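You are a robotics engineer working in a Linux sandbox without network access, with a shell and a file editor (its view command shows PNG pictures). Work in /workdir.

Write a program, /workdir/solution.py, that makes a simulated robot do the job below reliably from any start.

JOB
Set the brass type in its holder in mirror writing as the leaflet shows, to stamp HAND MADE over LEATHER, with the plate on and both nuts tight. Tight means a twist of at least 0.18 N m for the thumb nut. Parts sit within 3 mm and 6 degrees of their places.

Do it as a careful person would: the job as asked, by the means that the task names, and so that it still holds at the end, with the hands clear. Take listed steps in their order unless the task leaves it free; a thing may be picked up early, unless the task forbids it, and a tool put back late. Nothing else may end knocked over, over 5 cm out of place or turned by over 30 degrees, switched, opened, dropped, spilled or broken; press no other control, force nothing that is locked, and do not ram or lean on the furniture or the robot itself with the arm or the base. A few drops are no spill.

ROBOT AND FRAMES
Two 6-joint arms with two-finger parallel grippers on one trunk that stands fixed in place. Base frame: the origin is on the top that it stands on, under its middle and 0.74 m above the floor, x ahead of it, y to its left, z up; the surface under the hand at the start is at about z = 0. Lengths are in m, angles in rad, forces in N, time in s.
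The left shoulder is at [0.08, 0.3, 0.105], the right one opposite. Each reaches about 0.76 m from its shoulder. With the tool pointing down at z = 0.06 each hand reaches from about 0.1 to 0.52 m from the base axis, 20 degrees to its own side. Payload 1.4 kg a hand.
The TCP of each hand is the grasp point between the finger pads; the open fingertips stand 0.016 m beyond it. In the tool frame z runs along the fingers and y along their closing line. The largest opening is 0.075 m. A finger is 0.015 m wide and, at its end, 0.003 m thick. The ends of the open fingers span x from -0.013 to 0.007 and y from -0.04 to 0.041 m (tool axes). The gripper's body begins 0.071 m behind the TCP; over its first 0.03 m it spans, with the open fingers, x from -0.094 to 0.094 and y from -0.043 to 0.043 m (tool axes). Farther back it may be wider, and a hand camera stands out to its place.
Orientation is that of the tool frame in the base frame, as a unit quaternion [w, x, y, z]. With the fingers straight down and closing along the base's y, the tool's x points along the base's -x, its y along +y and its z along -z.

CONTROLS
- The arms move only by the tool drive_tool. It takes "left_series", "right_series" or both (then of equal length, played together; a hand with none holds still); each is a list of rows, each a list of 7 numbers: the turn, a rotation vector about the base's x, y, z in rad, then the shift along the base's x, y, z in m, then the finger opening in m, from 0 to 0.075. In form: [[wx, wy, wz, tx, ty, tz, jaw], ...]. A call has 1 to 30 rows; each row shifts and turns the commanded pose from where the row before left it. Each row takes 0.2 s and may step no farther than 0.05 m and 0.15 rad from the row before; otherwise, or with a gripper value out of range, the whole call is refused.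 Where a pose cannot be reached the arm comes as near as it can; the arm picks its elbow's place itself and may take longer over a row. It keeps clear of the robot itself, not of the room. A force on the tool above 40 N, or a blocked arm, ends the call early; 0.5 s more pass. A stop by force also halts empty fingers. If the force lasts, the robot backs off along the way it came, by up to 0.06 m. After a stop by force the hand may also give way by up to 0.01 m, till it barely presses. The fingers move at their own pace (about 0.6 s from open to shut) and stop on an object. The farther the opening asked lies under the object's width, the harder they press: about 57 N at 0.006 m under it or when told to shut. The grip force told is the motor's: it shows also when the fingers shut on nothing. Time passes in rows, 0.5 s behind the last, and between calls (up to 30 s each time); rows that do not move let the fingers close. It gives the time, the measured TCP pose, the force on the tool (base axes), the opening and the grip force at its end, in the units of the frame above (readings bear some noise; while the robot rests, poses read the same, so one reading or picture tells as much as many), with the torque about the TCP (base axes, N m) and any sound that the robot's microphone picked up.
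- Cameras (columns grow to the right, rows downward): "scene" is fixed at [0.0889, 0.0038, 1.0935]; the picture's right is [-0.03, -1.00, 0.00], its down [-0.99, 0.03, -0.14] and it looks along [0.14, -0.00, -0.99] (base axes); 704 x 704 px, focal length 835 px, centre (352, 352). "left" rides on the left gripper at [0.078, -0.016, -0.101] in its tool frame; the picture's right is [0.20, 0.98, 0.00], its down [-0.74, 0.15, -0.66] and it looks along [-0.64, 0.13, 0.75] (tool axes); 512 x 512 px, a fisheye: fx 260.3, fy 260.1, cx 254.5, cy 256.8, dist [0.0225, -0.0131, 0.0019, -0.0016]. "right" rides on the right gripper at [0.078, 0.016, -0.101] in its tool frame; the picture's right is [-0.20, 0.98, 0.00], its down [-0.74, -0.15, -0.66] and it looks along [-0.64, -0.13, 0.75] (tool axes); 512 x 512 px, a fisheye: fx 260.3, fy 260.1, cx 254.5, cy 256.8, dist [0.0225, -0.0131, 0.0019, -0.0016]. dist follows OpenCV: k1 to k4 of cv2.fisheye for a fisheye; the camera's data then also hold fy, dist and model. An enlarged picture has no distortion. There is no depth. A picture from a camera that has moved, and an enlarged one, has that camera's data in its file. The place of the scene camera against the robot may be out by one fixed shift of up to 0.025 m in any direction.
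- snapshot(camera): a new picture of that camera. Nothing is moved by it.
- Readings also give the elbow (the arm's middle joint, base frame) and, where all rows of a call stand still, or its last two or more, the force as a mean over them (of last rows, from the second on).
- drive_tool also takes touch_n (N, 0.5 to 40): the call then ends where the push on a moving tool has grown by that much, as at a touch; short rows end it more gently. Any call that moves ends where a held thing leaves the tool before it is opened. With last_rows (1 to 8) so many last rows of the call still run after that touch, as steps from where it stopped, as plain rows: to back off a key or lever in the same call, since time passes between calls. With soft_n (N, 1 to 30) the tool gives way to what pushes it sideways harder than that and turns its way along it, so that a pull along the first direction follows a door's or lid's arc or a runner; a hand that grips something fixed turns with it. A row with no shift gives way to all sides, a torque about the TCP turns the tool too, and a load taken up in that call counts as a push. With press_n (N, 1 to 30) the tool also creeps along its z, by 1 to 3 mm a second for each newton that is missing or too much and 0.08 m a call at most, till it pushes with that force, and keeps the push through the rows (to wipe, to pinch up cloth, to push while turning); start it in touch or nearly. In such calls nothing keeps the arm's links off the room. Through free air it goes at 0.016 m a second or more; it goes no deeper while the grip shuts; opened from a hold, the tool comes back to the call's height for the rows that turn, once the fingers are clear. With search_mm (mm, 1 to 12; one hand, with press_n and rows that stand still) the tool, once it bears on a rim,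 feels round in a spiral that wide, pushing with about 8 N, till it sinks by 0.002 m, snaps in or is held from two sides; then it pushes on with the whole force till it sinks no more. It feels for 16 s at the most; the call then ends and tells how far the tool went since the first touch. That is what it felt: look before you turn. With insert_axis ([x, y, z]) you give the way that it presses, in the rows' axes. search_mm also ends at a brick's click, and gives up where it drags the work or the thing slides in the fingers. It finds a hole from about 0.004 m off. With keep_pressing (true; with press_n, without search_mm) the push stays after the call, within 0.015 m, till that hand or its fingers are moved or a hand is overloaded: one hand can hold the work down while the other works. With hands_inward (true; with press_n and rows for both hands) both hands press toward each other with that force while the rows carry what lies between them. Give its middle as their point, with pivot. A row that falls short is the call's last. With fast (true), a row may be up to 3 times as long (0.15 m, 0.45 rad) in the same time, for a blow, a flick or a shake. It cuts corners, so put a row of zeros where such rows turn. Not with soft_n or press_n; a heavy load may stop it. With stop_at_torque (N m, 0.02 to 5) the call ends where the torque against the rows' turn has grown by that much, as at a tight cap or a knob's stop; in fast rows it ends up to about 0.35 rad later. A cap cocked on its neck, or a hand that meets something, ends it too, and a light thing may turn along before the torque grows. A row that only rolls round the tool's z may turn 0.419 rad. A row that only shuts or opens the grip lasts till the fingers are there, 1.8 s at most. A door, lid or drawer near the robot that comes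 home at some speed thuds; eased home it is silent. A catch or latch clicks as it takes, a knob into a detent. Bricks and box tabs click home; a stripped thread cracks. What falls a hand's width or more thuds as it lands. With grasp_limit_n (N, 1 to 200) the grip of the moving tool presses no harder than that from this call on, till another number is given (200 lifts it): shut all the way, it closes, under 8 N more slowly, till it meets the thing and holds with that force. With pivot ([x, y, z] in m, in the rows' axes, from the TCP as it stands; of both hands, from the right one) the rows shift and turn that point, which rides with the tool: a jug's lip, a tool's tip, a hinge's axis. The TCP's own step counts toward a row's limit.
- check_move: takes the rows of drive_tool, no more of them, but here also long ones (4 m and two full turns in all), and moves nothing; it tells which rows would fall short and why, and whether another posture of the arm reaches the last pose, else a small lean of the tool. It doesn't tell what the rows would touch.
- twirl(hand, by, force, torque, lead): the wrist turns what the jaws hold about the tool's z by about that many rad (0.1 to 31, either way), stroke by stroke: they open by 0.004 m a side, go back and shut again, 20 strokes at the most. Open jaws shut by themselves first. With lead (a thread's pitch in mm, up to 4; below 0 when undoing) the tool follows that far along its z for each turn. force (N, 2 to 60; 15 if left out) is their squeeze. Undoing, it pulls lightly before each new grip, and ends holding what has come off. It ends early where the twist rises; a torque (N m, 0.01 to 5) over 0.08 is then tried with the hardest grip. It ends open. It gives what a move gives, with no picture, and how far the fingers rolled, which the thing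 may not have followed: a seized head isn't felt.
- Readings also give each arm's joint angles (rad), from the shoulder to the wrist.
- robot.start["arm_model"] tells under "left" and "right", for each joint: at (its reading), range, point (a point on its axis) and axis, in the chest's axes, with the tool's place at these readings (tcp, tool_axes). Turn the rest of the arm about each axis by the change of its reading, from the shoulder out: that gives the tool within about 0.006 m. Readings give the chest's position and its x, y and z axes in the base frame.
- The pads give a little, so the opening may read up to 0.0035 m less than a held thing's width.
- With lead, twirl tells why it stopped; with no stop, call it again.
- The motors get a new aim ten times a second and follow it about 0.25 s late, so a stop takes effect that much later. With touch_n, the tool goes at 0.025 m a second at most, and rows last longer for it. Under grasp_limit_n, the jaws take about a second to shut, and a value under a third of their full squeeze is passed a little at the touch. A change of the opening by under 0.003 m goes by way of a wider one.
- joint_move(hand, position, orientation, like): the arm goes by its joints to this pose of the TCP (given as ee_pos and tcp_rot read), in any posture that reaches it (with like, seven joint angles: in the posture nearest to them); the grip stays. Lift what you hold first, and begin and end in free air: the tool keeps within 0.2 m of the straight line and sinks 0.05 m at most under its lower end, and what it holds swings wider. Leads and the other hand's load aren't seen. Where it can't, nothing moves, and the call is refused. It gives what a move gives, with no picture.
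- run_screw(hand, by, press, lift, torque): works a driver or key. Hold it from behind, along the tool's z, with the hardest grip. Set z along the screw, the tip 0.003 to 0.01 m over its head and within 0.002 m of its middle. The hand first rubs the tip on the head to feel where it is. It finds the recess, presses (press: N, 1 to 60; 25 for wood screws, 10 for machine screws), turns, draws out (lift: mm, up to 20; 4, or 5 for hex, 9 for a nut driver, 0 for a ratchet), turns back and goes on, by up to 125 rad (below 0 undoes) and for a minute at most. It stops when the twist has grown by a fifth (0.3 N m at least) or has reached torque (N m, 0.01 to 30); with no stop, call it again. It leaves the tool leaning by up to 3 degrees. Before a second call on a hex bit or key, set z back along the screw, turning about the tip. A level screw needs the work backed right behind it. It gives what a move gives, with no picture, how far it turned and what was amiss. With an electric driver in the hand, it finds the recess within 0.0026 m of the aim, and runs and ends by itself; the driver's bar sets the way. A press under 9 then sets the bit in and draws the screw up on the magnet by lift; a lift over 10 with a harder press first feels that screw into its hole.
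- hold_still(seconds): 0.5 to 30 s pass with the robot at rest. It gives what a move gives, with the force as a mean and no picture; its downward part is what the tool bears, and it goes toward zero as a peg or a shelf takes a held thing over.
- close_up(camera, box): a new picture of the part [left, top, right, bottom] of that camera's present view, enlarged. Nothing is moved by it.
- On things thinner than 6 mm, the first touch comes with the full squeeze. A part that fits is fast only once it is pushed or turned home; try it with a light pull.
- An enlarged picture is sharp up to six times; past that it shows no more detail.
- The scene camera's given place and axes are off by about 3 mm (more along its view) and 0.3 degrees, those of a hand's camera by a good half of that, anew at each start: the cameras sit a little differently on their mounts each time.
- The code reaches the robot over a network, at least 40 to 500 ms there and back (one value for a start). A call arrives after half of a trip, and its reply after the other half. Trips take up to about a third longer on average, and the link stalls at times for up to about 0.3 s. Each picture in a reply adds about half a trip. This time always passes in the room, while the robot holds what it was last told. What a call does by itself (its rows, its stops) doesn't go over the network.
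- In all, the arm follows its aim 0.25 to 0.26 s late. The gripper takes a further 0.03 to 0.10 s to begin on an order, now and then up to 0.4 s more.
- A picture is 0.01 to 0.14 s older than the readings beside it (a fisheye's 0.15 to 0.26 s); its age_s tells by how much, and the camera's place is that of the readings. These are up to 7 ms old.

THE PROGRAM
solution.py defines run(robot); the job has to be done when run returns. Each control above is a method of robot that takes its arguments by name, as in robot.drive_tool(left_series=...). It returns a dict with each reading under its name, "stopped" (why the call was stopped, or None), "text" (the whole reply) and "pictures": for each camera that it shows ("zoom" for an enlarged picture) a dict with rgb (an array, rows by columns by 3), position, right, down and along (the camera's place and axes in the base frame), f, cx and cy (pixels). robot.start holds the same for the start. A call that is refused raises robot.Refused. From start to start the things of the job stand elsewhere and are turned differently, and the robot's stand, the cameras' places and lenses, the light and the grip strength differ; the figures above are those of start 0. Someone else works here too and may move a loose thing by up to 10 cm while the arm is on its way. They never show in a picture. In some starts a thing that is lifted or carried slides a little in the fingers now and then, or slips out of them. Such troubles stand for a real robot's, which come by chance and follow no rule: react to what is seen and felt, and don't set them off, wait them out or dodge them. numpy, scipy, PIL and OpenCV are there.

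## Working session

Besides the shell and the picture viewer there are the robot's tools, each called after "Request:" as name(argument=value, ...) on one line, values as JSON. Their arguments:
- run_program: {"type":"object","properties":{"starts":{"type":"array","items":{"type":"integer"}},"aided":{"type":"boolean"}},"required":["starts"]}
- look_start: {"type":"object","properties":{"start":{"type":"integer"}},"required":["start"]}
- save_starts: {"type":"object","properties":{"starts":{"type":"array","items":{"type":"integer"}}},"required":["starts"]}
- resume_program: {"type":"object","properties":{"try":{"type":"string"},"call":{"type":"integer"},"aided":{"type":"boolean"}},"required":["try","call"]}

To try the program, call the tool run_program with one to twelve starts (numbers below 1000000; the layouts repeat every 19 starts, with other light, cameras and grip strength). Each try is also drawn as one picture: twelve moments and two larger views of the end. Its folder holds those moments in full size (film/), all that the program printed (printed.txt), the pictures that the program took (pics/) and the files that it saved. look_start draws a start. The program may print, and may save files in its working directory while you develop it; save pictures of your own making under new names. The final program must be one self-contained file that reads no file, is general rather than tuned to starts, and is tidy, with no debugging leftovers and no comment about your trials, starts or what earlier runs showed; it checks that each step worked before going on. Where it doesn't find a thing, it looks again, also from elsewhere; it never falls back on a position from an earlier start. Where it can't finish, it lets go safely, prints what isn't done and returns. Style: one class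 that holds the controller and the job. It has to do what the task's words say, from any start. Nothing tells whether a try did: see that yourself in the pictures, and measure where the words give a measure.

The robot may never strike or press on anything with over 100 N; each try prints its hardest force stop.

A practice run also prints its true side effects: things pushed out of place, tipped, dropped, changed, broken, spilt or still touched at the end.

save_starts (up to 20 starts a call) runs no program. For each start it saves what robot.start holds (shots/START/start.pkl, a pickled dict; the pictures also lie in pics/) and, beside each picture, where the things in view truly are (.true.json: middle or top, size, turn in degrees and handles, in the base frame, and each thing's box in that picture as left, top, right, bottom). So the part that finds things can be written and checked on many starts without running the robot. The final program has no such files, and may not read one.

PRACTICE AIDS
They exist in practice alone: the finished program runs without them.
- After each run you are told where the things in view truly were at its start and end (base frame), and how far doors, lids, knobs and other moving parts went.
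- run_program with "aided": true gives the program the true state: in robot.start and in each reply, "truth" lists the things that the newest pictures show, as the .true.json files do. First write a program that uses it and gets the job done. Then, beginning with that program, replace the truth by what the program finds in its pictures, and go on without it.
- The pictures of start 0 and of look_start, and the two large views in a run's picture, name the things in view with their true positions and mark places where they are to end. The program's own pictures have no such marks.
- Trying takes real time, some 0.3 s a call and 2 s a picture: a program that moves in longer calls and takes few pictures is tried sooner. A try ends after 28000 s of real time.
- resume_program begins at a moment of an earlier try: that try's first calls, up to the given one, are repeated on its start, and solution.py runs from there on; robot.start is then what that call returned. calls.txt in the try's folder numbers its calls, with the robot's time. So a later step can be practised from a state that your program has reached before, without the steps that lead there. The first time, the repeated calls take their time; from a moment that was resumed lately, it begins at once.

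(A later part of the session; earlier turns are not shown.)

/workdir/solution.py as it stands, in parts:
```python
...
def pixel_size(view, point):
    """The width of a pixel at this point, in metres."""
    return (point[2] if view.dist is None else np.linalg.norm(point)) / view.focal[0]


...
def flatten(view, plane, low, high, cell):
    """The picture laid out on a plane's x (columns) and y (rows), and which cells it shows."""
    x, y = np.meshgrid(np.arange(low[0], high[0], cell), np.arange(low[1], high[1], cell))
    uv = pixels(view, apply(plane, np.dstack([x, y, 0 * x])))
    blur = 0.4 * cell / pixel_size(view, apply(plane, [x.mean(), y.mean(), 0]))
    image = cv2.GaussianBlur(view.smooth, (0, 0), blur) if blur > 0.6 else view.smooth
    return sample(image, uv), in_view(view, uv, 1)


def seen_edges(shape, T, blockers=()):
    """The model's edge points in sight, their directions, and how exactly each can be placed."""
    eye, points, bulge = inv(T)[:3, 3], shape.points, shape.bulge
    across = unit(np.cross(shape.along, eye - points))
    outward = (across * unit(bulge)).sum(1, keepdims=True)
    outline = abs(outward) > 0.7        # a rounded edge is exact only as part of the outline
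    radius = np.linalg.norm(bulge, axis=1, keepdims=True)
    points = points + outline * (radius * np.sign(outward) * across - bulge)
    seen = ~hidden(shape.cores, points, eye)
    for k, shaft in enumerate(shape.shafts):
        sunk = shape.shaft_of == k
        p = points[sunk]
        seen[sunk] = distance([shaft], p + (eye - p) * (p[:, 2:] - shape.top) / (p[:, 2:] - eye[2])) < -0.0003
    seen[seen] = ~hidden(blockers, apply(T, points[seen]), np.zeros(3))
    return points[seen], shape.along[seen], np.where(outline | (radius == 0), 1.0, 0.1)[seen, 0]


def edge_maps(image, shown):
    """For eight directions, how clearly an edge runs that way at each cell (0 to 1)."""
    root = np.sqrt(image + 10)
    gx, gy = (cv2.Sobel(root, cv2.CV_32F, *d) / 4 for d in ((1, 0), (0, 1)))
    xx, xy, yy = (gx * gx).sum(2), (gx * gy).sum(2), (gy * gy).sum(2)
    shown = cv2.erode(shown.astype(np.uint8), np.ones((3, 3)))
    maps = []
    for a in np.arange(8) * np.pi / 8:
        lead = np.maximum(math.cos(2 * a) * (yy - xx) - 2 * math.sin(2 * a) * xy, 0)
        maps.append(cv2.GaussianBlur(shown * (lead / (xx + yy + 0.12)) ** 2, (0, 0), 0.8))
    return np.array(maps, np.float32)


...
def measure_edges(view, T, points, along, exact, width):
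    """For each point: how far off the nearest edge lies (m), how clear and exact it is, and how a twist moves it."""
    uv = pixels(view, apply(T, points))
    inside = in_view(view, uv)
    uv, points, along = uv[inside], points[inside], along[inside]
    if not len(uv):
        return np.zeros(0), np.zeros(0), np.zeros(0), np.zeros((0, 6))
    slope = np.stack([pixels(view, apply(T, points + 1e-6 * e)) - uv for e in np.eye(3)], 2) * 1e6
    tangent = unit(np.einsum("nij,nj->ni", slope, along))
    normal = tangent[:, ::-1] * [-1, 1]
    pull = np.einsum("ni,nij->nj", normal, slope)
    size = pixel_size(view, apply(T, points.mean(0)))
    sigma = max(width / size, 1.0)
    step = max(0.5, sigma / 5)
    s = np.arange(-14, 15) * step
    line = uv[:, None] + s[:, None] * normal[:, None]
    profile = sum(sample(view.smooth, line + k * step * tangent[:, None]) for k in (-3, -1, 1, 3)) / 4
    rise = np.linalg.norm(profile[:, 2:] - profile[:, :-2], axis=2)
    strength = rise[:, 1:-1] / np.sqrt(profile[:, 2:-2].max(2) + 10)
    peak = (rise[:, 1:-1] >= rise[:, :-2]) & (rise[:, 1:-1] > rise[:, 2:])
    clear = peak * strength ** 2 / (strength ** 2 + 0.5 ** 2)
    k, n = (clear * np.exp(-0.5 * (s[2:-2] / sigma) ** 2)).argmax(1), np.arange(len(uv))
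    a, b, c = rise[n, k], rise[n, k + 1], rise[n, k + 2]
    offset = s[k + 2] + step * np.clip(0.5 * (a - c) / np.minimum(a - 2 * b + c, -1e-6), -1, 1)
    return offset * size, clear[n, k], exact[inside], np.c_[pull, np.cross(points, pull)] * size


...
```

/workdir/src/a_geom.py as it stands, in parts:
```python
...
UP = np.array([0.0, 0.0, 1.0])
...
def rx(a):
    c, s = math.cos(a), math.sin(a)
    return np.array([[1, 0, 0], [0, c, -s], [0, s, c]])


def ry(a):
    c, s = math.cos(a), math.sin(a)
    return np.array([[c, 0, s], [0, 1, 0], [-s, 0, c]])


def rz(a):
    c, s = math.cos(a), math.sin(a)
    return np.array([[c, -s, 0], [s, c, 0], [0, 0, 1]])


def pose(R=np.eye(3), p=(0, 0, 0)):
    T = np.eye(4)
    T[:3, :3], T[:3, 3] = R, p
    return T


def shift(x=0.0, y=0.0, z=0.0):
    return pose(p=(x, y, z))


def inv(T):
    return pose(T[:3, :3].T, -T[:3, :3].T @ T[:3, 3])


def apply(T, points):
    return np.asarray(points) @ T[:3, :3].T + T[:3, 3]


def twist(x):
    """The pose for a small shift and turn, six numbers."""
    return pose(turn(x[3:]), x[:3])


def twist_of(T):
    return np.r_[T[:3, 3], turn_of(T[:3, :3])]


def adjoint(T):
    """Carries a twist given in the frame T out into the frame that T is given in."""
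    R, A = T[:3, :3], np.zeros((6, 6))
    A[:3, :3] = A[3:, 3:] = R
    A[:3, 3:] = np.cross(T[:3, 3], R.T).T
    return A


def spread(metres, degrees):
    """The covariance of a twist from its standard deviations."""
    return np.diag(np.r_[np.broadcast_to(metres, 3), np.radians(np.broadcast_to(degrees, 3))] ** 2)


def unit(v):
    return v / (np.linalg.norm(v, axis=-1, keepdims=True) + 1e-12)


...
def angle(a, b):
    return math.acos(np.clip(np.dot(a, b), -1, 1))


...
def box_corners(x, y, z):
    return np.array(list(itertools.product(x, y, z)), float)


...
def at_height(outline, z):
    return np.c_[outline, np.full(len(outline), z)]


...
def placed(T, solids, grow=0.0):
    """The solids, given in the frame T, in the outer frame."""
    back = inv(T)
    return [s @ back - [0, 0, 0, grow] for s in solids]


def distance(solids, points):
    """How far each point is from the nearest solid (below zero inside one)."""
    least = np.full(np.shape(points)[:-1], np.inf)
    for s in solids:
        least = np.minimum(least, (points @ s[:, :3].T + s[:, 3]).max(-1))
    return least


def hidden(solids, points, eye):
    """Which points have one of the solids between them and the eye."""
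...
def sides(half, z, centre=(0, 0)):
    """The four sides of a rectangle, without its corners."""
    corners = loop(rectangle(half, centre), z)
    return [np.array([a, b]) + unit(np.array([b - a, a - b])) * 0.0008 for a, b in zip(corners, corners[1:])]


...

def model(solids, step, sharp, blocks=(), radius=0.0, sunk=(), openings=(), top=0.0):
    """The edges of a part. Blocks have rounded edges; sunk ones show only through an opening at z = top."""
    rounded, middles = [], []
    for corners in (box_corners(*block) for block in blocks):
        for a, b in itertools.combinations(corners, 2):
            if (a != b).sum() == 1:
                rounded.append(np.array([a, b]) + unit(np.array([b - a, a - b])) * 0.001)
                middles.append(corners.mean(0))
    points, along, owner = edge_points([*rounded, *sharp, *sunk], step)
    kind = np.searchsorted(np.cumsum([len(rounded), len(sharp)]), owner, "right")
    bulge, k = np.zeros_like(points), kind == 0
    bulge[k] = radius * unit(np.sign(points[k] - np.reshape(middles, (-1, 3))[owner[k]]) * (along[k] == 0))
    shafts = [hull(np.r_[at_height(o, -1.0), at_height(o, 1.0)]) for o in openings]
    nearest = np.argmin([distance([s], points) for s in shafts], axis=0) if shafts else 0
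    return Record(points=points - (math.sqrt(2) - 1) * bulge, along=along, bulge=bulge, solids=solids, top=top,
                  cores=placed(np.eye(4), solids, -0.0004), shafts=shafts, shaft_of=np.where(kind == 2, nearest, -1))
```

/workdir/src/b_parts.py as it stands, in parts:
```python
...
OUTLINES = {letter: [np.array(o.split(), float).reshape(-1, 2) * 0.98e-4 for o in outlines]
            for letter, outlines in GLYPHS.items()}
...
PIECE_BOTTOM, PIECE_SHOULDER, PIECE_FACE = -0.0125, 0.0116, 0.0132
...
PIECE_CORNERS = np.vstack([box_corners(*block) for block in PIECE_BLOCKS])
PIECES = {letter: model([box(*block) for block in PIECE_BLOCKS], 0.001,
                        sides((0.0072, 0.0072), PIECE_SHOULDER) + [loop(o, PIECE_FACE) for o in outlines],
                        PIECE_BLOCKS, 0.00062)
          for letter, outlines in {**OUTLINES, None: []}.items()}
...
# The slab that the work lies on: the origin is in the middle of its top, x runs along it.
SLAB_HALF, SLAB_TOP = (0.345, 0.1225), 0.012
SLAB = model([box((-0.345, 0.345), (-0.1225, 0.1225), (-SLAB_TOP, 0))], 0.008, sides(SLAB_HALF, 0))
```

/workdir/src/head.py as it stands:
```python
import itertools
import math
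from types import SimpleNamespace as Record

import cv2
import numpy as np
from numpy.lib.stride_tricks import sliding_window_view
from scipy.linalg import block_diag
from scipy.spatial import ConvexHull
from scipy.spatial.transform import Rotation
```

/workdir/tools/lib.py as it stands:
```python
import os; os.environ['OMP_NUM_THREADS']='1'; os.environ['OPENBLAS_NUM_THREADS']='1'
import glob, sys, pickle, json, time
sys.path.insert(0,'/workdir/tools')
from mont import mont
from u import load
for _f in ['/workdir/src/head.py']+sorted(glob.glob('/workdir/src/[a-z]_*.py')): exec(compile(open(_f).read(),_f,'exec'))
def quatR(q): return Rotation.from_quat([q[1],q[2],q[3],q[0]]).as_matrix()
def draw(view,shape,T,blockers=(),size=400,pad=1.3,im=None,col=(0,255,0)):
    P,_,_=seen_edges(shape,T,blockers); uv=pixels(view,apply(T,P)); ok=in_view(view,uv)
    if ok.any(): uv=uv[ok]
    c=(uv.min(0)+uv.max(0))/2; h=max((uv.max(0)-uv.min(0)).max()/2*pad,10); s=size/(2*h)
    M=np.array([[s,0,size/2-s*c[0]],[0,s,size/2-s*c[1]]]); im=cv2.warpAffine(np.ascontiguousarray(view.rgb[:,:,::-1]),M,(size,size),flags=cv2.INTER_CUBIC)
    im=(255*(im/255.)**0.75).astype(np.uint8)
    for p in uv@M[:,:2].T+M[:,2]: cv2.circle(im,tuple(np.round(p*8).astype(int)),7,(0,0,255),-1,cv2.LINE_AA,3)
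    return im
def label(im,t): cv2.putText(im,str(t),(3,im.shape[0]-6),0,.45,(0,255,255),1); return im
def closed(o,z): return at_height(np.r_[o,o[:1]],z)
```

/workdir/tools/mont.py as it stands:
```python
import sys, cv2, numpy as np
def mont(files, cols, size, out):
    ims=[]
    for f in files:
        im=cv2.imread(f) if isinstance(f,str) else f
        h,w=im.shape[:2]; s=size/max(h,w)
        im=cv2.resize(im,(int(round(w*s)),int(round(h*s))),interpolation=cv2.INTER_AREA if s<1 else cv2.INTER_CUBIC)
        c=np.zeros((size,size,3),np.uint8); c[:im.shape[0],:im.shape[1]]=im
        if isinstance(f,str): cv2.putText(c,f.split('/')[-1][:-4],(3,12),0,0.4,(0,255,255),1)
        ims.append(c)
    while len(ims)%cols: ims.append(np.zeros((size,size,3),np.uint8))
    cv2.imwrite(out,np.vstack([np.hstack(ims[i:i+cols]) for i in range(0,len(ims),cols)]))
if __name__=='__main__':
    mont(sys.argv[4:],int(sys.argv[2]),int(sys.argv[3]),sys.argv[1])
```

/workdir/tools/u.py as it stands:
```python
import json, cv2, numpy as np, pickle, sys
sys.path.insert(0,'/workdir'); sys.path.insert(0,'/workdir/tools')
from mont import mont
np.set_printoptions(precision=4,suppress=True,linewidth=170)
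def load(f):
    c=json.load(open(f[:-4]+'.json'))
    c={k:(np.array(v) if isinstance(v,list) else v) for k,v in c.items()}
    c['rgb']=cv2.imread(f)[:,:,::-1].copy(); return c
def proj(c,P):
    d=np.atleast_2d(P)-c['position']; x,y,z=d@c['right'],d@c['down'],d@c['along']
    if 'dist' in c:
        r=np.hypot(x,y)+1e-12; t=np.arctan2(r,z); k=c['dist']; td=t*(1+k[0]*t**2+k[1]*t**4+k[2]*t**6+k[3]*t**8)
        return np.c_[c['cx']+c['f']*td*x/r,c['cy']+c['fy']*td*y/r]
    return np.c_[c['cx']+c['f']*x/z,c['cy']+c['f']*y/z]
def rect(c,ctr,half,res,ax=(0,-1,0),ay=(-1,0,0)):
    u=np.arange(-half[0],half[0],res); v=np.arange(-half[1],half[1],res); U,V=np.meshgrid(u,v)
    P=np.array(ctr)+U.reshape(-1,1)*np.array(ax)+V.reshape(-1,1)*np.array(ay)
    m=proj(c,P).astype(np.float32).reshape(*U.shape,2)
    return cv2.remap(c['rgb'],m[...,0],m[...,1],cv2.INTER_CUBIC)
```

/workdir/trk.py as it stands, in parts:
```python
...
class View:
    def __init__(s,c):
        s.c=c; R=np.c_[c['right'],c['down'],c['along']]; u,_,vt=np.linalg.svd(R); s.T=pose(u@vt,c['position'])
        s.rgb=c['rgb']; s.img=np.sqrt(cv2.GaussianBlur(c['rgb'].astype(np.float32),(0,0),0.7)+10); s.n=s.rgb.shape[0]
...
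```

View /tmp/a.png

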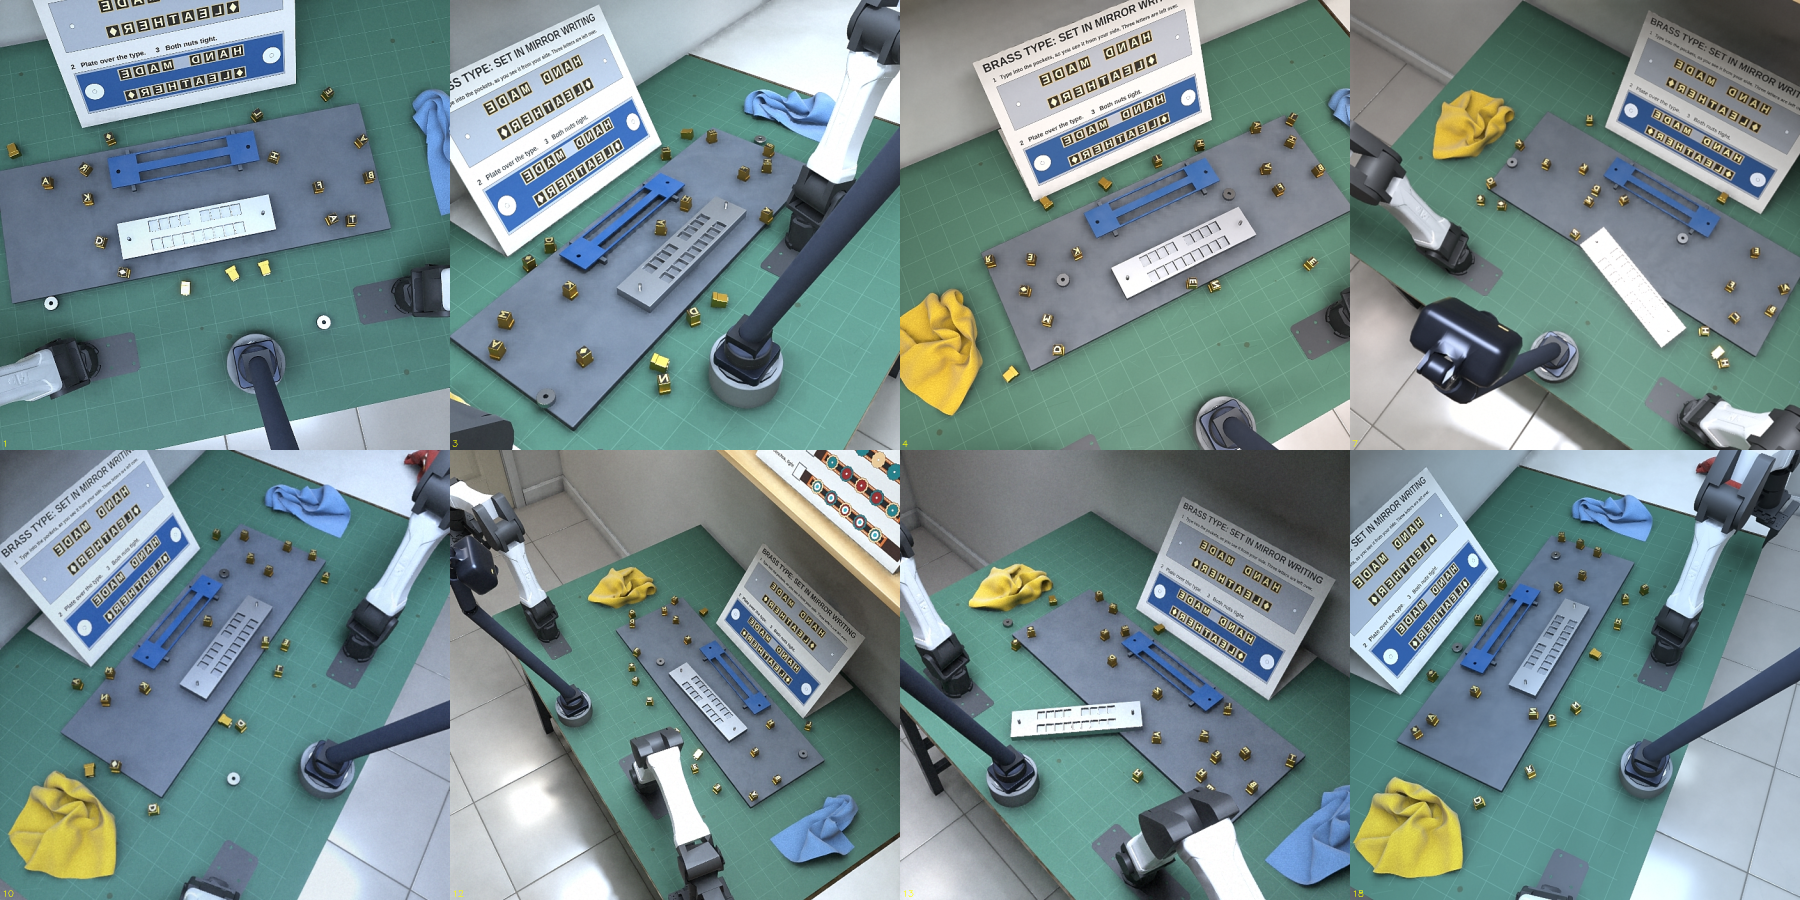

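```bash
cd /workdir; cp -r src /tmp/src_old; cat > src/c_vision.py <<'EOF'
# ---------------------------------------------------------------- fitting models to pictures

def view_of(picture):
    """A picture with its camera; the camera's pose is the one that was read until it is corrected."""
    u, _, vt = np.linalg.svd(np.c_[picture["right"], picture["down"], picture["along"]])
    rgb, read = np.asarray(picture["rgb"]), pose(u @ vt, picture["position"])
    return Record(rgb=rgb, smooth=cv2.GaussianBlur(rgb.astype(np.float32), (0, 0), 0.7), size=np.array(rgb.shape[1::-1]),
                  read=read, pose=read, blockers=[], dist=picture.get("dist"),
                  focal=np.array([picture["f"], picture.get("fy", picture["f"])]),
                  centre=np.array([picture["cx"], picture["cy"]]) - 0.5)


def pixels(view, points):
    points = (points - view.pose[:3, 3]) @ view.pose[:3, :3]
    xy, z = points[..., :2], points[..., 2:]
    if view.dist is None:
        return view.centre + view.focal * xy / np.maximum(z, 1e-3)
    r = np.linalg.norm(xy, axis=-1, keepdims=True) + 1e-12
    t = np.arctan2(r, z)
    return view.centre + view.focal * xy / r * t * np.polyval([*view.dist[::-1], 1], np.minimum(t, 1.3) ** 2)


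def in_view(view, uv, border=4):
    return ((uv > border) & (uv < view.size - border)).all(-1)


def in_sight(view, points, border=4):
    return in_view(view, pixels(view, points), border) & ~hidden(view.blockers, points, view.pose[:3, 3])


def pixel_size(view, point):
    """The width of a pixel at this point, in metres."""
    return (point - view.pose[:3, 3]) @ view.pose[:3, 2] / view.focal[0]


def along_ray(view, point, z):
    """Where the ray through the point has the height z."""
    eye = view.pose[:3, 3]
    return eye + (point - eye) * (z - eye[2]) / (point[2] - eye[2])


def sample(image, uv):
    uv = uv.astype(np.float32)
    return cv2.remap(image, uv[..., 0], uv[..., 1], cv2.INTER_LINEAR, borderMode=cv2.BORDER_REPLICATE)


def flatten(view, plane, low, high, cell):
    """The picture laid out on a plane's x (columns) and y (rows), and which cells it shows."""
    x, y = np.meshgrid(np.arange(low[0], high[0], cell), np.arange(low[1], high[1], cell))
    uv = pixels(view, apply(plane, np.dstack([x, y, 0 * x])))
    blur = 0.4 * cell / max(pixel_size(view, apply(plane, [x.mean(), y.mean(), 0])), cell / 20)
    image = cv2.GaussianBlur(view.smooth, (0, 0), blur) if blur > 0.6 else view.smooth
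    return sample(image, uv), in_view(view, uv, 1)


def seen_edges(view, shape, T):
    """The model's edge points in sight, their directions, and how exactly each can be placed."""
    eye, bulge = apply(inv(T), view.pose[:3, 3]), shape.bulge
    across = unit(np.cross(shape.along, eye - shape.points))
    outward = (across * unit(bulge)).sum(1, keepdims=True)
    outline = abs(outward) > 0.7        # a rounded edge is exact only as part of the outline
    radius = np.linalg.norm(bulge, axis=1, keepdims=True)
    points = shape.points + outline * (radius * np.sign(outward) * across - bulge)
    seen = ~hidden(shape.cores, points, eye)
    for k, shaft in enumerate(shape.shafts):
        sunk = shape.shaft_of == k
        p = points[sunk]
        seen[sunk] = distance([shaft], p + (eye - p) * p[:, 2:] / (p[:, 2:] - eye[2])) < -0.0003
    seen[seen] = in_sight(view, apply(T, points[seen]))
    return points[seen], shape.along[seen], np.where(outline | (radius == 0), 1.0, 0.1)[seen, 0]


def edge_maps(image, shown):
    """For eight directions, how clearly an edge runs that way at each cell (0 to 1)."""
    root = np.sqrt(image + 10)
    gx, gy = (cv2.Sobel(root, cv2.CV_32F, *d) / 4 for d in ((1, 0), (0, 1)))
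    xx, xy, yy = (gx * gx).sum(2), (gx * gy).sum(2), (gy * gy).sum(2)
    shown = cv2.erode(shown.astype(np.uint8), np.ones((3, 3)))
    maps = []
    for a in np.arange(8) * np.pi / 8:
        lead = np.maximum(math.cos(2 * a) * (yy - xx) - 2 * math.sin(2 * a) * xy, 0)
        maps.append(cv2.GaussianBlur(shown * (lead / (xx + yy + 0.12)) ** 2, (0, 0), 0.8))
    return np.array(maps, np.float32)


def search(view, shape, poses, reach, cell, keep=4, peaks=1, most=120):
    """Slides each pose by up to reach, level with the first; gives the best few as (score, pose)."""
    level, eye = shift(z=poses[0][2, 3]), view.pose[:3, 3]

    def drop(p):
        return (p + (eye - p) * (p[:, 2:] - level[2, 3]) / np.minimum(p[:, 2:] - eye[2], -0.01))[:, :2]

    drawn = []
    for T in poses:
        points, along, _ = seen_edges(view, shape, T)
        if len(points) >= 12:
            pick = np.linspace(0, len(points) - 1, min(most, len(points))).astype(int)
            p = drop(apply(T, points[pick]))
            d = drop(apply(T, points[pick] + 1e-4 * along[pick])) - p
            drawn.append((T, p, np.round(np.arctan2(d[:, 1], d[:, 0]) * 8 / np.pi).astype(int) % 8))
    if not drawn:
        return []
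    n = int(reach / cell)
    spots = np.vstack([p for _, p, _ in drawn])
    low, high = spots.min(0) - n * cell, spots.max(0) + (n + 2) * cell
    if (high - low).max() > 1500 * cell:
        return []
    maps, found = edge_maps(*flatten(view, level, low, high, cell)), []
    for T, p, directions in drawn:
        scores = np.zeros((2 * n + 1, 2 * n + 1), np.float32)
        for direction, (i, j) in zip(directions, np.round((p - low) / cell).astype(int)):
            scores += maps[direction, j - n:j + n + 1, i - n:i + n + 1]
        stretch = (eye[2] - T[2, 3]) / (eye[2] - level[2, 3]) * cell
        for _ in range(peaks):
            _, score, _, (i, j) = cv2.minMaxLoc(scores)
            found.append((score / len(p), shift((i - n) * stretch, (j - n) * stretch) @ T))
            cv2.circle(scores, (i, j), 15, 0, -1)
    best, some = [], shape.points[::9]
    for score, T in sorted(found, key=lambda f: -f[0]):
        if len(best) < keep and all(abs(apply(T, some) - apply(B, some)).max() > 5 * cell for _, B in best):
            best.append((score, T))
    return best


def measure_edges(view, T, points, along, exact, width):
    """For each point: how far off the nearest edge lies (m), how clear and exact it is, and how a twist moves it."""
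    if not len(points):
        return np.zeros(0), np.zeros(0), np.zeros(0), np.zeros((0, 6))
    uv = pixels(view, apply(T, points))
    slope = np.stack([pixels(view, apply(T, points + 1e-6 * e)) - uv for e in np.eye(3)], 2) * 1e6
    tangent = unit(np.einsum("nij,nj->ni", slope, along))
    normal = tangent[:, ::-1] * [-1, 1]
    pull = np.einsum("ni,nij->nj", normal, slope)
    size = pixel_size(view, apply(T, points.mean(0)))
    sigma = max(width / size, 1.0)
    step = max(0.5, sigma / 5)
    s = np.arange(-14, 15) * step
    line = uv[:, None] + s[:, None] * normal[:, None]
    profile = sum(sample(view.smooth, line + k * step * tangent[:, None]) for k in (-3, -1, 1, 3)) / 4
    rise = np.linalg.norm(profile[:, 2:] - profile[:, :-2], axis=2)
    strength = rise[:, 1:-1] / np.sqrt(profile[:, 2:-2].max(2) + 10)
    peak = (rise[:, 1:-1] >= rise[:, :-2]) & (rise[:, 1:-1] > rise[:, 2:])
    clear = peak * strength ** 2 / (strength ** 2 + 0.5 ** 2)
    k, n = (clear * np.exp(-0.5 * (s[2:-2] / sigma) ** 2)).argmax(1), np.arange(len(uv))
    a, b, c = rise[n, k], rise[n, k + 1], rise[n, k + 2]
    offset = s[k + 2] + step * np.clip(0.5 * (a - c) / np.minimum(a - 2 * b + c, -1e-6), -1, 1)
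    return offset * size, clear[n, k], exact, np.c_[pull, np.cross(points, pull)] * size


def refine(views, shape, T, prior, width, expected=None):
    """Draws the model on to the edges in the views, from up to about width away.

    prior is the covariance of the pose round expected. Gives the pose, its covariance
    and the share of the model's edges that were found.
    """
    expected = T if expected is None else expected
    fine = max(0.00018, min(pixel_size(v, T[:3, 3]) for v in views))
    widths, stiffness = np.geomspace(max(width, fine), fine, 5), np.linalg.inv(prior)
    for w in [widths[0], *widths, fine]:
        offset, clear, exact, J = map(np.concatenate,
                                      zip(*(measure_edges(v, T, *seen_edges(v, shape, T), w) for v in views)))
        if len(offset) < 12:
            return Record(pose=T, cov=prior, share=0.0, count=0)
        x, away = np.zeros(6), twist_of(inv(T) @ expected)
        for _ in range(4):
            trust = clear * (exact if w < 0.0005 else 1) / (1 + ((offset - J @ x) / (0.7 * w)) ** 2) ** 2 / w ** 2
            information = J.T @ (J * trust[:, None]) + stiffness
            x = np.linalg.solve(information, J.T @ (trust * offset) + stiffness @ away)
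        T = T @ twist(x)
    found = (abs(offset - J @ x) < 1.2 * fine + 0.0003 * (1 - exact)) * np.minimum(clear / 0.3, 1)
    return Record(pose=T, cov=np.linalg.inv(information), share=float(found.mean()), count=len(offset))


def best_of(fits):
    return max(fits, key=lambda fit: fit.share, default=Record(share=0.0))


def upright_spread(T, metres, degrees):
    """A covariance given along the world's axes, for a part with the pose T."""
    A = adjoint(pose(T[:3, :3].T))
    return A @ spread(metres, degrees) @ A.T
EOF
python3 - <<'EOF'
s=open('/workdir/src/a_geom.py').read()
s=s.replace("sunk=(), openings=(), top=0.0)","sunk=(), openings=())").replace("at z = top","at z = 0").replace(" top=top,","")
open('/workdir/src/a_geom.py','w').write(s)
s=open('/workdir/src/head.py').read().replace("from numpy.lib.stride_tricks import sliding_window_view\n","")
open('/workdir/src/head.py','w').write(s)
s=open('/workdir/tools/lib.py').read()
s=s.replace("def draw(view,shape,T,blockers=(),","def draw(view,shape,T,").replace("P,_,_=seen_edges(shape,T,blockers);","P,_,_=seen_edges(view,shape,T); P=P if len(P) else shape.points;")
s+='''
np.set_printoptions(precision=4,suppress=True,linewidth=170)
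def scenes(): return dict(sorted({int(f.split('start')[1].split('/')[0]):f for f in glob.glob('/workdir/runs/00[78]_start*/log.pkl')}.items()))
'''
open('/workdir/tools/lib.py','w').write(s)
EOF
cat > /tmp/v1.py <<'EOF'
import sys; sys.path.insert(0,'/workdir/tools')
from lib import *
ims=[]
for s,fn in scenes().items():
    L=pickle.load(open(fn,'rb')); v=view_of(L['snap']['pictures']['scene']); tiles=[view_of(t[2]) for t in L['tiles']]; t0=time.time()
    r=search(v,SLAB,[pose(rz(a),(.33,0,SLAB_TOP+dz)) for dz in (0,-.015,.015) for a in np.radians(np.arange(-100,-79,1.))],.25,.004)
    f=best_of([refine([v],SLAB,T,spread(.015,[.3,.3,2]),.006) for _,T in r]); 
    out=[]
    for hx,hy in ((.345,.1225),(.345,.1235),(.345,.1245)):
        S=model(SLAB.solids[:0],.008,sides((hx,hy),0)); g=refine(tiles,S,f.pose,spread(.015,[.3,.3,2]),.003); out.append(round(g.share,2))
    print(s,np.round([x[0] for x in r],2),round(f.share,2),out,twist_of(g.pose),np.sqrt(np.diag(g.cov)),round(time.time()-t0,1))
    ims.append(label(draw(v,SLAB,f.pose,size=470,pad=1.05),s))
mont(ims,4,470,'/tmp/a.png')
EOF
python3 /tmp/v1.py
```

```text
0 [0.72 0.59 0.5  0.48] 1.0 [0.96, 0.91, 0.89] [ 0.3483 -0.1022  0.0308 -0.0201  0.0139 -1.5648] [0.0001 0.0001 0.0002 0.001  0.0011 0.0003] 0.4
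1 [0.67 0.52 0.46 0.45] 1.0 [1.0, 0.96, 0.92] [ 0.3208  0.0545  0.0361 -0.0145  0.0147 -1.5693] [0.0001 0.     0.0002 0.0009 0.001  0.0003] 0.4
2 [0.76 0.55 0.55 0.51] 1.0 [1.0, 0.96, 0.99] [ 0.3403  0.0061  0.029  -0.0036  0.0111 -1.5695] [0.0001 0.     0.0001 0.0006 0.0009 0.0003] 0.3
3 [0.71 0.68 0.63 0.61] 0.94 [0.89, 0.87, 0.81] [ 0.247  -0.132   0.0304 -0.0139  0.0042 -1.5739] [0.0001 0.0002 0.0002 0.0006 0.0003 0.0003] 0.5
4 [0.74 0.56 0.5  0.5 ] 1.0 [0.98, 0.95, 0.95] [ 0.3494 -0.0986  0.0289 -0.0121  0.0042 -1.5709] [0.0001 0.0001 0.0002 0.0008 0.0008 0.0002] 0.5
5 [0.7  0.54 0.48 0.45] 0.99 [0.96, 0.92, 0.91] [ 0.3713 -0.0296  0.0334 -0.0093  0.0116 -1.5691] [0.0001 0.     0.0002 0.0008 0.0009 0.0002] 0.5
6 [0.72 0.56 0.51 0.5 ] 1.0 [0.98, 0.92, 0.94] [ 0.3072  0.0101  0.0295 -0.0097  0.0092 -1.5771] [0.0001 0.     0.0001 0.0007 0.001  0.0003] 0.5
7 [0.56 0.52 0.41 0.4 ] 0.92 [0.81, 0.8, 0.83] [ 0.3487 -0.0101  0.0359  0.0017  0.0016 -1.5725] [0.0001 0.0001 0.0002 0.0006 0.0009 0.0004] 0.5
8 [0.7  0.53 0.52 0.5 ] 0.98 [0.98, 0.94, 0.96] [ 0.3616  0.0047  0.0278  0.0004  0.0078 -1.5639] [0.0001 0.     0.0001 0.0006 0.001  0.0004] 0.5
9 [0.73 0.55 0.54 0.49] 1.0 [1.0, 0.95, 0.96] [ 0.3688 -0.0412  0.0315 -0.0063  0.0049 -1.5677] [0.0001 0.     0.0001 0.0006 0.0008 0.0003] 0.5
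10 [0.68 0.56 0.49 0.48] 0.99 [0.96, 0.97, 0.97] [ 0.356  -0.1266  0.0298 -0.006   0.006  -1.5682] [0.0001 0.0001 0.0003 0.001  0.0006 0.0002] 0.5
12 [0.73 0.64 0.58 0.53] 0.98 [0.96, 0.95, 0.92] [ 0.3697 -0.1793  0.0267 -0.0118  0.021  -1.5632] [0.0003 0.0003 0.0008 0.0012 0.0011 0.0005] 0.4
13 [0.59 0.51 0.49 0.48] 0.91 [0.86, 0.88, 0.81] [ 0.3537 -0.0198  0.0271 -0.0076  0.0167 -1.5873] [0.0002 0.0002 0.0004 0.0007 0.0007 0.0004] 0.5
15 [0.71 0.6  0.53 0.51] 0.99 [0.97, 0.96, 0.97] [ 0.3118 -0.0556  0.0357 -0.0089  0.0068 -1.5737] [0.0001 0.0001 0.0002 0.0008 0.0014 0.0005] 0.4
16 [0.75 0.63 0.55 0.49] 1.0 [0.99, 0.95, 0.93] [ 0.3554  0.1165  0.0356 -0.0091  0.0095 -1.5734] [0.0001 0.0001 0.0002 0.0009 0.0014 0.0004] 0.3
18 [0.73 0.62 0.56 0.54] 0.99 [0.98, 0.97, 0.98] [ 0.3633 -0.1952  0.0267 -0.0008  0.0014 -1.5667] [0.0001 0.0001 0.0002 0.0006 0.0004 0.0002] 0.3
```

```bash
cd /workdir; sed -i 's/(0.345, 0.1225)/(0.35, 0.125)/; s/(-0.345, 0.345), (-0.1225, 0.1225)/(-0.35, 0.35), (-0.125, 0.125)/' src/b_parts.py; sed -i 's/((.345,.1225),(.345,.1235),(.345,.1245))/((.35,.124),(.35,.126),(.35,.125))/' /tmp/v1.py; python3 /tmp/v1.py
```

```text
0 [0.72 0.66 0.49 0.49] 1.0 [0.92, 0.86, 0.97] [ 0.3522 -0.1038  0.0168 -0.0098  0.004  -1.5647] [0.0001 0.     0.0002 0.001  0.0011 0.0003] 0.4
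1 [0.68 0.65 0.48 0.47] 1.0 [0.96, 0.9, 1.0] [ 0.3246  0.0547  0.0227 -0.0038  0.0039 -1.5694] [0.0001 0.     0.0001 0.0008 0.001  0.0003] 0.4
2 [0.72 0.56 0.51 0.46] 1.0 [0.9, 1.0, 0.95] [ 0.3449  0.0057  0.016   0.0147 -0.0071 -1.5695] [0.0001 0.0001 0.0001 0.0006 0.0009 0.0003] 0.4
3 [0.7  0.67 0.67 0.63] 0.95 [0.89, 0.83, 0.9] [ 0.2524 -0.1396  0.0219 -0.0021 -0.0015 -1.5707] [0.0001 0.0001 0.0002 0.0005 0.0003 0.0002] 0.4
4 [0.72 0.66 0.5  0.49] 0.99 [0.94, 0.93, 0.97] [ 0.3546 -0.1023  0.0155 -0.0072 -0.0006 -1.5709] [0.0001 0.0001 0.0002 0.0008 0.0008 0.0002] 0.4
5 [0.71 0.62 0.51 0.48] 0.99 [0.91, 0.88, 0.95] [ 0.3755 -0.0318  0.0202 -0.0006  0.0029 -1.5691] [0.0001 0.     0.0002 0.0008 0.0009 0.0002] 0.4
6 [0.72 0.51 0.49 0.4 ] 0.99 [0.95, 0.87, 0.98] [ 0.3127  0.0109  0.0157 -0.0058  0.0051 -1.5772] [0.0001 0.     0.0001 0.0007 0.001  0.0003] 0.3
7 [0.58 0.46 0.43 0.39] 0.91 [0.81, 0.76, 0.83] [ 0.358  -0.0077  0.0174 -0.0015  0.0066 -1.572 ] [0.0001 0.0001 0.0002 0.0006 0.001  0.0004] 0.3
8 [0.69 0.54 0.52 0.42] 0.99 [0.96, 0.88, 0.98] [ 0.3685  0.004   0.0135  0.0005  0.0083 -1.5637] [0.0001 0.0001 0.0001 0.0006 0.001  0.0004] 0.3
9 [0.76 0.67 0.55 0.5 ] 1.0 [0.96, 1.0, 0.95] [ 0.3725 -0.0424  0.0197  0.0136 -0.0145 -1.5676] [0.0001 0.0001 0.0002 0.0007 0.0008 0.0002] 0.3
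10 [0.68 0.53 0.49 0.46] 0.97 [0.91, 0.97, 0.96] [ 0.3591 -0.1309  0.0217  0.0062 -0.0003 -1.5669] [0.0001 0.0001 0.0003 0.001  0.0006 0.0002] 0.3
12 [0.72 0.6  0.53 0.46] 1.0 [0.95, 0.92, 0.95] [ 0.3767 -0.1698  0.0095 -0.0019  0.0039 -1.5653] [0.0003 0.0003 0.0006 0.001  0.0008 0.0004] 0.3
13 [0.59 0.53 0.52 0.41] 0.91 [0.87, 0.85, 0.88] [ 0.3613 -0.0118  0.0142  0.0009  0.004  -1.5889] [0.0002 0.0002 0.0004 0.0006 0.0006 0.0003] 0.3
15 [0.7  0.57 0.56 0.46] 0.99 [0.95, 0.88, 0.97] [ 0.3188 -0.0555  0.0168 -0.007   0.003  -1.5741] [0.0001 0.0001 0.0002 0.0008 0.0013 0.0004] 0.3
16 [0.76 0.52 0.48 0.44] 1.0 [0.98, 0.87, 1.0] [ 0.3613  0.1167  0.0172 -0.0026  0.0024 -1.5735] [0.0001 0.0001 0.0002 0.0009 0.0013 0.0004] 0.3
18 [0.73 0.66 0.59 0.56] 0.99 [0.96, 0.96, 0.98] [ 0.3709 -0.2039  0.0132 -0.0035  0.0024 -1.5673] [0.0001 0.0001 0.0002 0.0006 0.0005 0.0002] 0.4
```

```bash
cd /workdir; cat > src/e_find.py <<'EOF'
# ---------------------------------------------------------------- finding the parts

def resting(corners, R, xy, floor):
    """The pose of a part with the turn R that stands on the floor."""
    return pose(R, (*xy[:2], floor - (corners @ R[2]).min()))


def headings(R, span, step):
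    return [rz(a) @ R for a in np.radians(np.arange(0, span, step))]


# The ways in which a part can lie at rest.
PIECE_RESTS = [np.eye(3), ry(np.pi / 2), rx(np.radians(97)), rx(np.pi)]
NUT_RESTS = [np.eye(3), rx(np.pi / 2)]


def glyph_images(cell=0.0004, half=0.0068):
    n, images = round(2 * half / cell), {}
    for letter, outlines in OUTLINES.items():
        image = np.zeros((8 * n, 8 * n), np.float32)
        cv2.fillPoly(image, [np.round((o + half) / cell * 8).astype(np.int32) for o in outlines], 1.0)
        images[letter] = cv2.GaussianBlur(cv2.resize(image, (n, n), interpolation=cv2.INTER_AREA), (0, 0), 0.8)
    return images


GLYPH_IMAGES = glyph_images()


def read_letter(view, T):
    """The letters that a piece's face may bear, as (likeness, letter, pose), the likeliest first."""
    found = []
    for quarter in range(4):
        turned = T @ pose(rz(quarter * np.pi / 2))
        face, _ = flatten(view, turned @ shift(z=PIECE_FACE), (-0.0078, -0.0078), (0.0079, 0.0079), 0.0004)
        found += [(float(cv2.matchTemplate(face[..., 0] + face[..., 1], glyph, cv2.TM_CCOEFF_NORMED).max()),
                   letter, turned) for letter, glyph in GLYPH_IMAGES.items()]
    return sorted(found, key=lambda f: -f[0])


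def brassiness(image):
    red, green, blue = np.moveaxis(image, -1, 0)
    return np.clip(((red - blue) / (red + green + blue + 40) - 0.02) / 0.05, 0, 1) * (green > 0.6 * red)


def brass_spots(view, low, high):
    """The middles of the piece-sized patches of brass between two corners of the table."""
    level, cell = shift(z=0.02), 0.002
    image, shown = flatten(view, level, low, high, cell)
    brass = brassiness(image) * shown
    near, around = cv2.GaussianBlur(brass, (0, 0), 3), cv2.blur(brass, (41, 41))
    j, i = np.nonzero((near == cv2.dilate(near, np.ones((7, 7)))) & (near > 0.2) & (around < 0.45))
    spots = at_height(np.c_[i, j] * cell + low, 0.02)[np.argsort(-near[j, i])]
    return spots[in_sight(view, spots, 12)]


def brass_share(view, T):
    """How much of a piece's outline is filled with brass."""
    inner = apply(T, box_corners(*[np.linspace(-h, h, 4) for h in (0.006, 0.007, 0.011)]))
    return float(brassiness(sample(view.smooth, pixels(view, inner)[None])).mean())


def fit_piece(view, poses, reach, metres, degrees, keep=5):
    """The piece that fits best near one of the poses, with its letter if that can be read."""
    size = pixel_size(view, poses[0][:3, 3])
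    cell, fits = min(max(size, 0.0004), 0.0007), []
    for _, T in search(view, PIECES[None], poses, reach, cell, keep, most=80):
        prior = upright_spread(T, metres, degrees)
        fit = refine([view], PIECES[None], T, prior, 2 * cell)
        fit.letter, fit.share = None, fit.share * min(1, brass_share(view, fit.pose) / 0.3)
        if T[:3, 2] @ unit(view.pose[:3, 3] - T[:3, 3]) > 0.35 and fit.share > 0.4:
            likeness, letter, _ = (guesses := read_letter(view, fit.pose))[0]
            if likeness > 0.7:
                fit = best_of(refine([view], PIECES[letter], B, upright_spread(B, metres, degrees), cell)
                              for other, same, B in guesses[:4] if same == letter and other > likeness - 0.05)
                fit.letter, fit.share, fit.likeness = letter, fit.share + 0.1, likeness
                fit.lead = likeness - next(other for other, same, _ in guesses if same != letter)
            else:
                fit.share -= 0.15
        fits.append(fit)
    return best_of(fits)


def piece_at(view, spot, floors, reach=0.014):
    """The piece at rest that shows at this spot."""
    turns = [R for rest, span in zip(PIECE_RESTS, (180, 360, 360, 180)) for R in headings(rest, span, 10)]
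    poses = [resting(PIECE_CORNERS, R, along_ray(view, spot, floor + 0.011), floor) for floor in floors for R in turns]
    return fit_piece(view, poses, reach, (0.003, 0.003, 0.0008), (0.7, 0.7, 6))
EOF
cat > /tmp/v2.py <<'EOF'
import sys; sys.path.insert(0,'/workdir/tools')
from lib import *
import re
ims=[]; OUT={}
for s,fn in scenes().items():
    if len(sys.argv)>1 and str(s) not in sys.argv[1:]: continue
    L=pickle.load(open(fn,'rb')); v=view_of(L['snap']['pictures']['scene']); tiles=[view_of(t[2]) for t in L['tiles']]; t0=time.time()
    r=search(v,SLAB,[pose(rz(a),(.33,0,SLAB_TOP+dz)) for dz in (0,-.015,.015) for a in np.radians(np.arange(-100,-79,1.))],.25,.004)
    f=best_of([refine([v],SLAB,T,spread(.015,[.1,.1,2]),.006) for _,T in r]); 
    slab=shift(z=SLAB_TOP+.004-f.pose[2,3])
    for t in tiles+[v]: t.pose=slab@t.read
    S=slab@f.pose; found=[]; tried=0
    for t,(x,y,_) in zip(tiles,L['tiles']):
        for p in brass_spots(t,np.array([x-.145,y-.125]),np.array([x+.145,y+.125])):
            loc=apply(inv(S),p)
            if loc[1]>.185 and abs(loc[0])<.24: continue
            if any(hidden(placed(g.pose,PIECES[None].solids,.003),along_ray(t,p,-.01)[None],t.pose[:3,3])[0] for g in found): continue
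            floors=[z for z in (0,SLAB_TOP) if (lambda d:d<.012 if z else d>-.012)((abs(apply(inv(S),along_ray(t,p,z+.011))[:2])-SLAB_HALF).max())]
            g=piece_at(t,p,floors); tried+=1; g.view=t
            if g.share>.55: found.append(g)
            elif g.share>0: ims.append(label(draw(t,PIECES[g.letter],g.pose,size=150),f'{s} no {g.share:.2f}'))
    tr={tuple(t['centre']):t for t in L['start']['truth'][1:]+L['snap']['truth'][1:]}.values()
    E=[];bad=[]
    for t in tr:
        g=min(found,key=lambda g:np.linalg.norm(g.pose[:2,3]-t['centre'][:2])); n='*' if 'diamond' in t['name'] else t['name'].split()[1].upper()
        d=g.pose[:3,3]-t['centre']; tilt=np.degrees(angle(g.pose[:3,2],UP)); g.truth=t if np.linalg.norm(d)<.03 else None
        if np.linalg.norm(d)>.03: bad.append(('miss',n,t['centre'])); continue
        E.append(d); dy=(np.degrees(math.atan2(g.pose[1,0],g.pose[0,0]))-t['yaw']+180)%360-180
        if n in 'HN*': dy=(dy+90)%180-90
        if abs(tilt-t['tilt'])>4 or (g.letter!=n and (t['tilt']==0 or g.letter)) or (t['tilt']==0 and abs(dy)>5): bad.append((n,g.letter,round(tilt),t['tilt'],round(dy))); ims.append(label(draw(g.view,PIECES[g.letter],g.pose,size=150),f'{s} {n} {g.share:.2f}'))
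    print(s,len(found),'tried',tried,''.join(sorted(g.letter or '?' for g in found)),'min share %.2f lik %.2f lead %.2f'%(min(g.share for g in found),min(getattr(g,'likeness',1) for g in found),min(getattr(g,'lead',1) for g in found)),(np.std(E,0)*1e3).round(1),bad,round(time.time()-t0,1),flush=True)
    OUT[s]=[(g.pose,g.letter,getattr(g,'truth',None),g.view.pose) for g in found]
pickle.dump(OUT,open('/tmp/v2.pkl','wb'))
if ims: mont(ims[:96],12,150,'/tmp/a.png')
EOF
python3 /tmp/v2.py
```

```text
0 20 tried 20 **????AABDDEEEFKMNRT min share 0.74 lik 0.90 lead 0.13 [2.5 2.4 5.3] [('miss', 'A', [0.183, 0.001, 0.013])] 6.3
1 17 tried 17 **???AAABDEFHKLRT min share 0.85 lik 0.95 lead 0.12 [2.2 2.7 1.5] [('miss', 'M', [0.313, 0.441, 0.013]), ('miss', 'D', [0.378, 0.439, 0.009]), ('miss', 'E', [0.152, 0.095, 0.009]), ('E', None, 179, 90, 179), ('H', None, 179, 90, 42)] 5.8
2 22 tried 22 **?????AABDEEEFHHKLMRT min share 0.60 lik 0.89 lead 0.13 [0.7 1.8 0.3] [] 6.9
3 19 tried 21 **???AAABDDEFHHKMNT min share 0.80 lik 0.91 lead 0.11 [3.2 4.1 4. ] [('miss', 'E', [0.107, -0.468, 0.013]), ('R', None, 90, 97, -142)] 6.0
4 21 tried 21 *????AABDEEEFHHKLMNRT min share 0.70 lik 0.86 lead 0.13 [1.3 2.5 0.1] [] 5.6
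5 18 tried 18 ?AABDDEEEFHHKLMNRT min share 0.91 lik 0.83 lead 0.12 [1.  2.  3.1] [('miss', '*', [0.188, 0.182, 0.013])] 5.4
6 21 tried 31 **??AABDDEEEFHHKLMNRT min share 0.55 lik 0.96 lead 0.12 [1.9 2.5 2.9] [] 9.2
7 19 tried 19 **?AABDDEEFHHKLMNRT min share 0.95 lik 0.94 lead 0.12 [1.6 2.8 3.1] [('miss', 'E', [0.198, -0.275, 0.009])] 6.0
8 21 tried 21 **?????AAABDDEEEFHKNR min share 0.58 lik 0.91 lead 0.13 [1.8 2.7 3.1] [] 5.5
9 22 tried 22 **???AAABDDEEFHHKLMNRT min share 0.65 lik 0.96 lead 0.13 [1.5 2.3 2.9] [('E', None, 91, 97, -97)] 6.5
10 20 tried 20 *??AAABDDEEEFHHKLMNT min share 0.82 lik 0.94 lead 0.13 [1.5 3.4 3. ] [] 5.8
12 19 tried 19 *??AAABDDEEEFHKLMNR min share 0.88 lik 0.96 lead 0.13 [2.2 3.2 3. ] [('miss', 'H', [0.204, -0.217, 0.013])] 4.9
13 20 tried 20 **???AABDDEEFHHKLNRT min share 0.64 lik 0.93 lead 0.13 [4.4 4.4 3.1] [('E', None, 90, 0, 148)] 6.1
15 20 tried 20 **?AAABDDEEFHHKLMNRT min share 0.98 lik 0.92 lead 0.13 [1.  1.7 0.1] [] 7.1
16 20 tried 21 **??AAABDDEEFHKLMNRT min share 0.89 lik 0.95 lead 0.13 [2.2 1.9 0.2] [('E', None, 91, 97, -11)] 7.0
18 21 tried 21 **??AAABDDEEFHHKLMNRT min share 0.66 lik 0.95 lead 0.13 [1.5 2.2 0.5] [('miss', 'A', [0.39, -0.533, 0.025]), ('E', None, 97, 90, 141), ('miss', 'E', [0.448, -0.537, 0.025])] 7.0
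```

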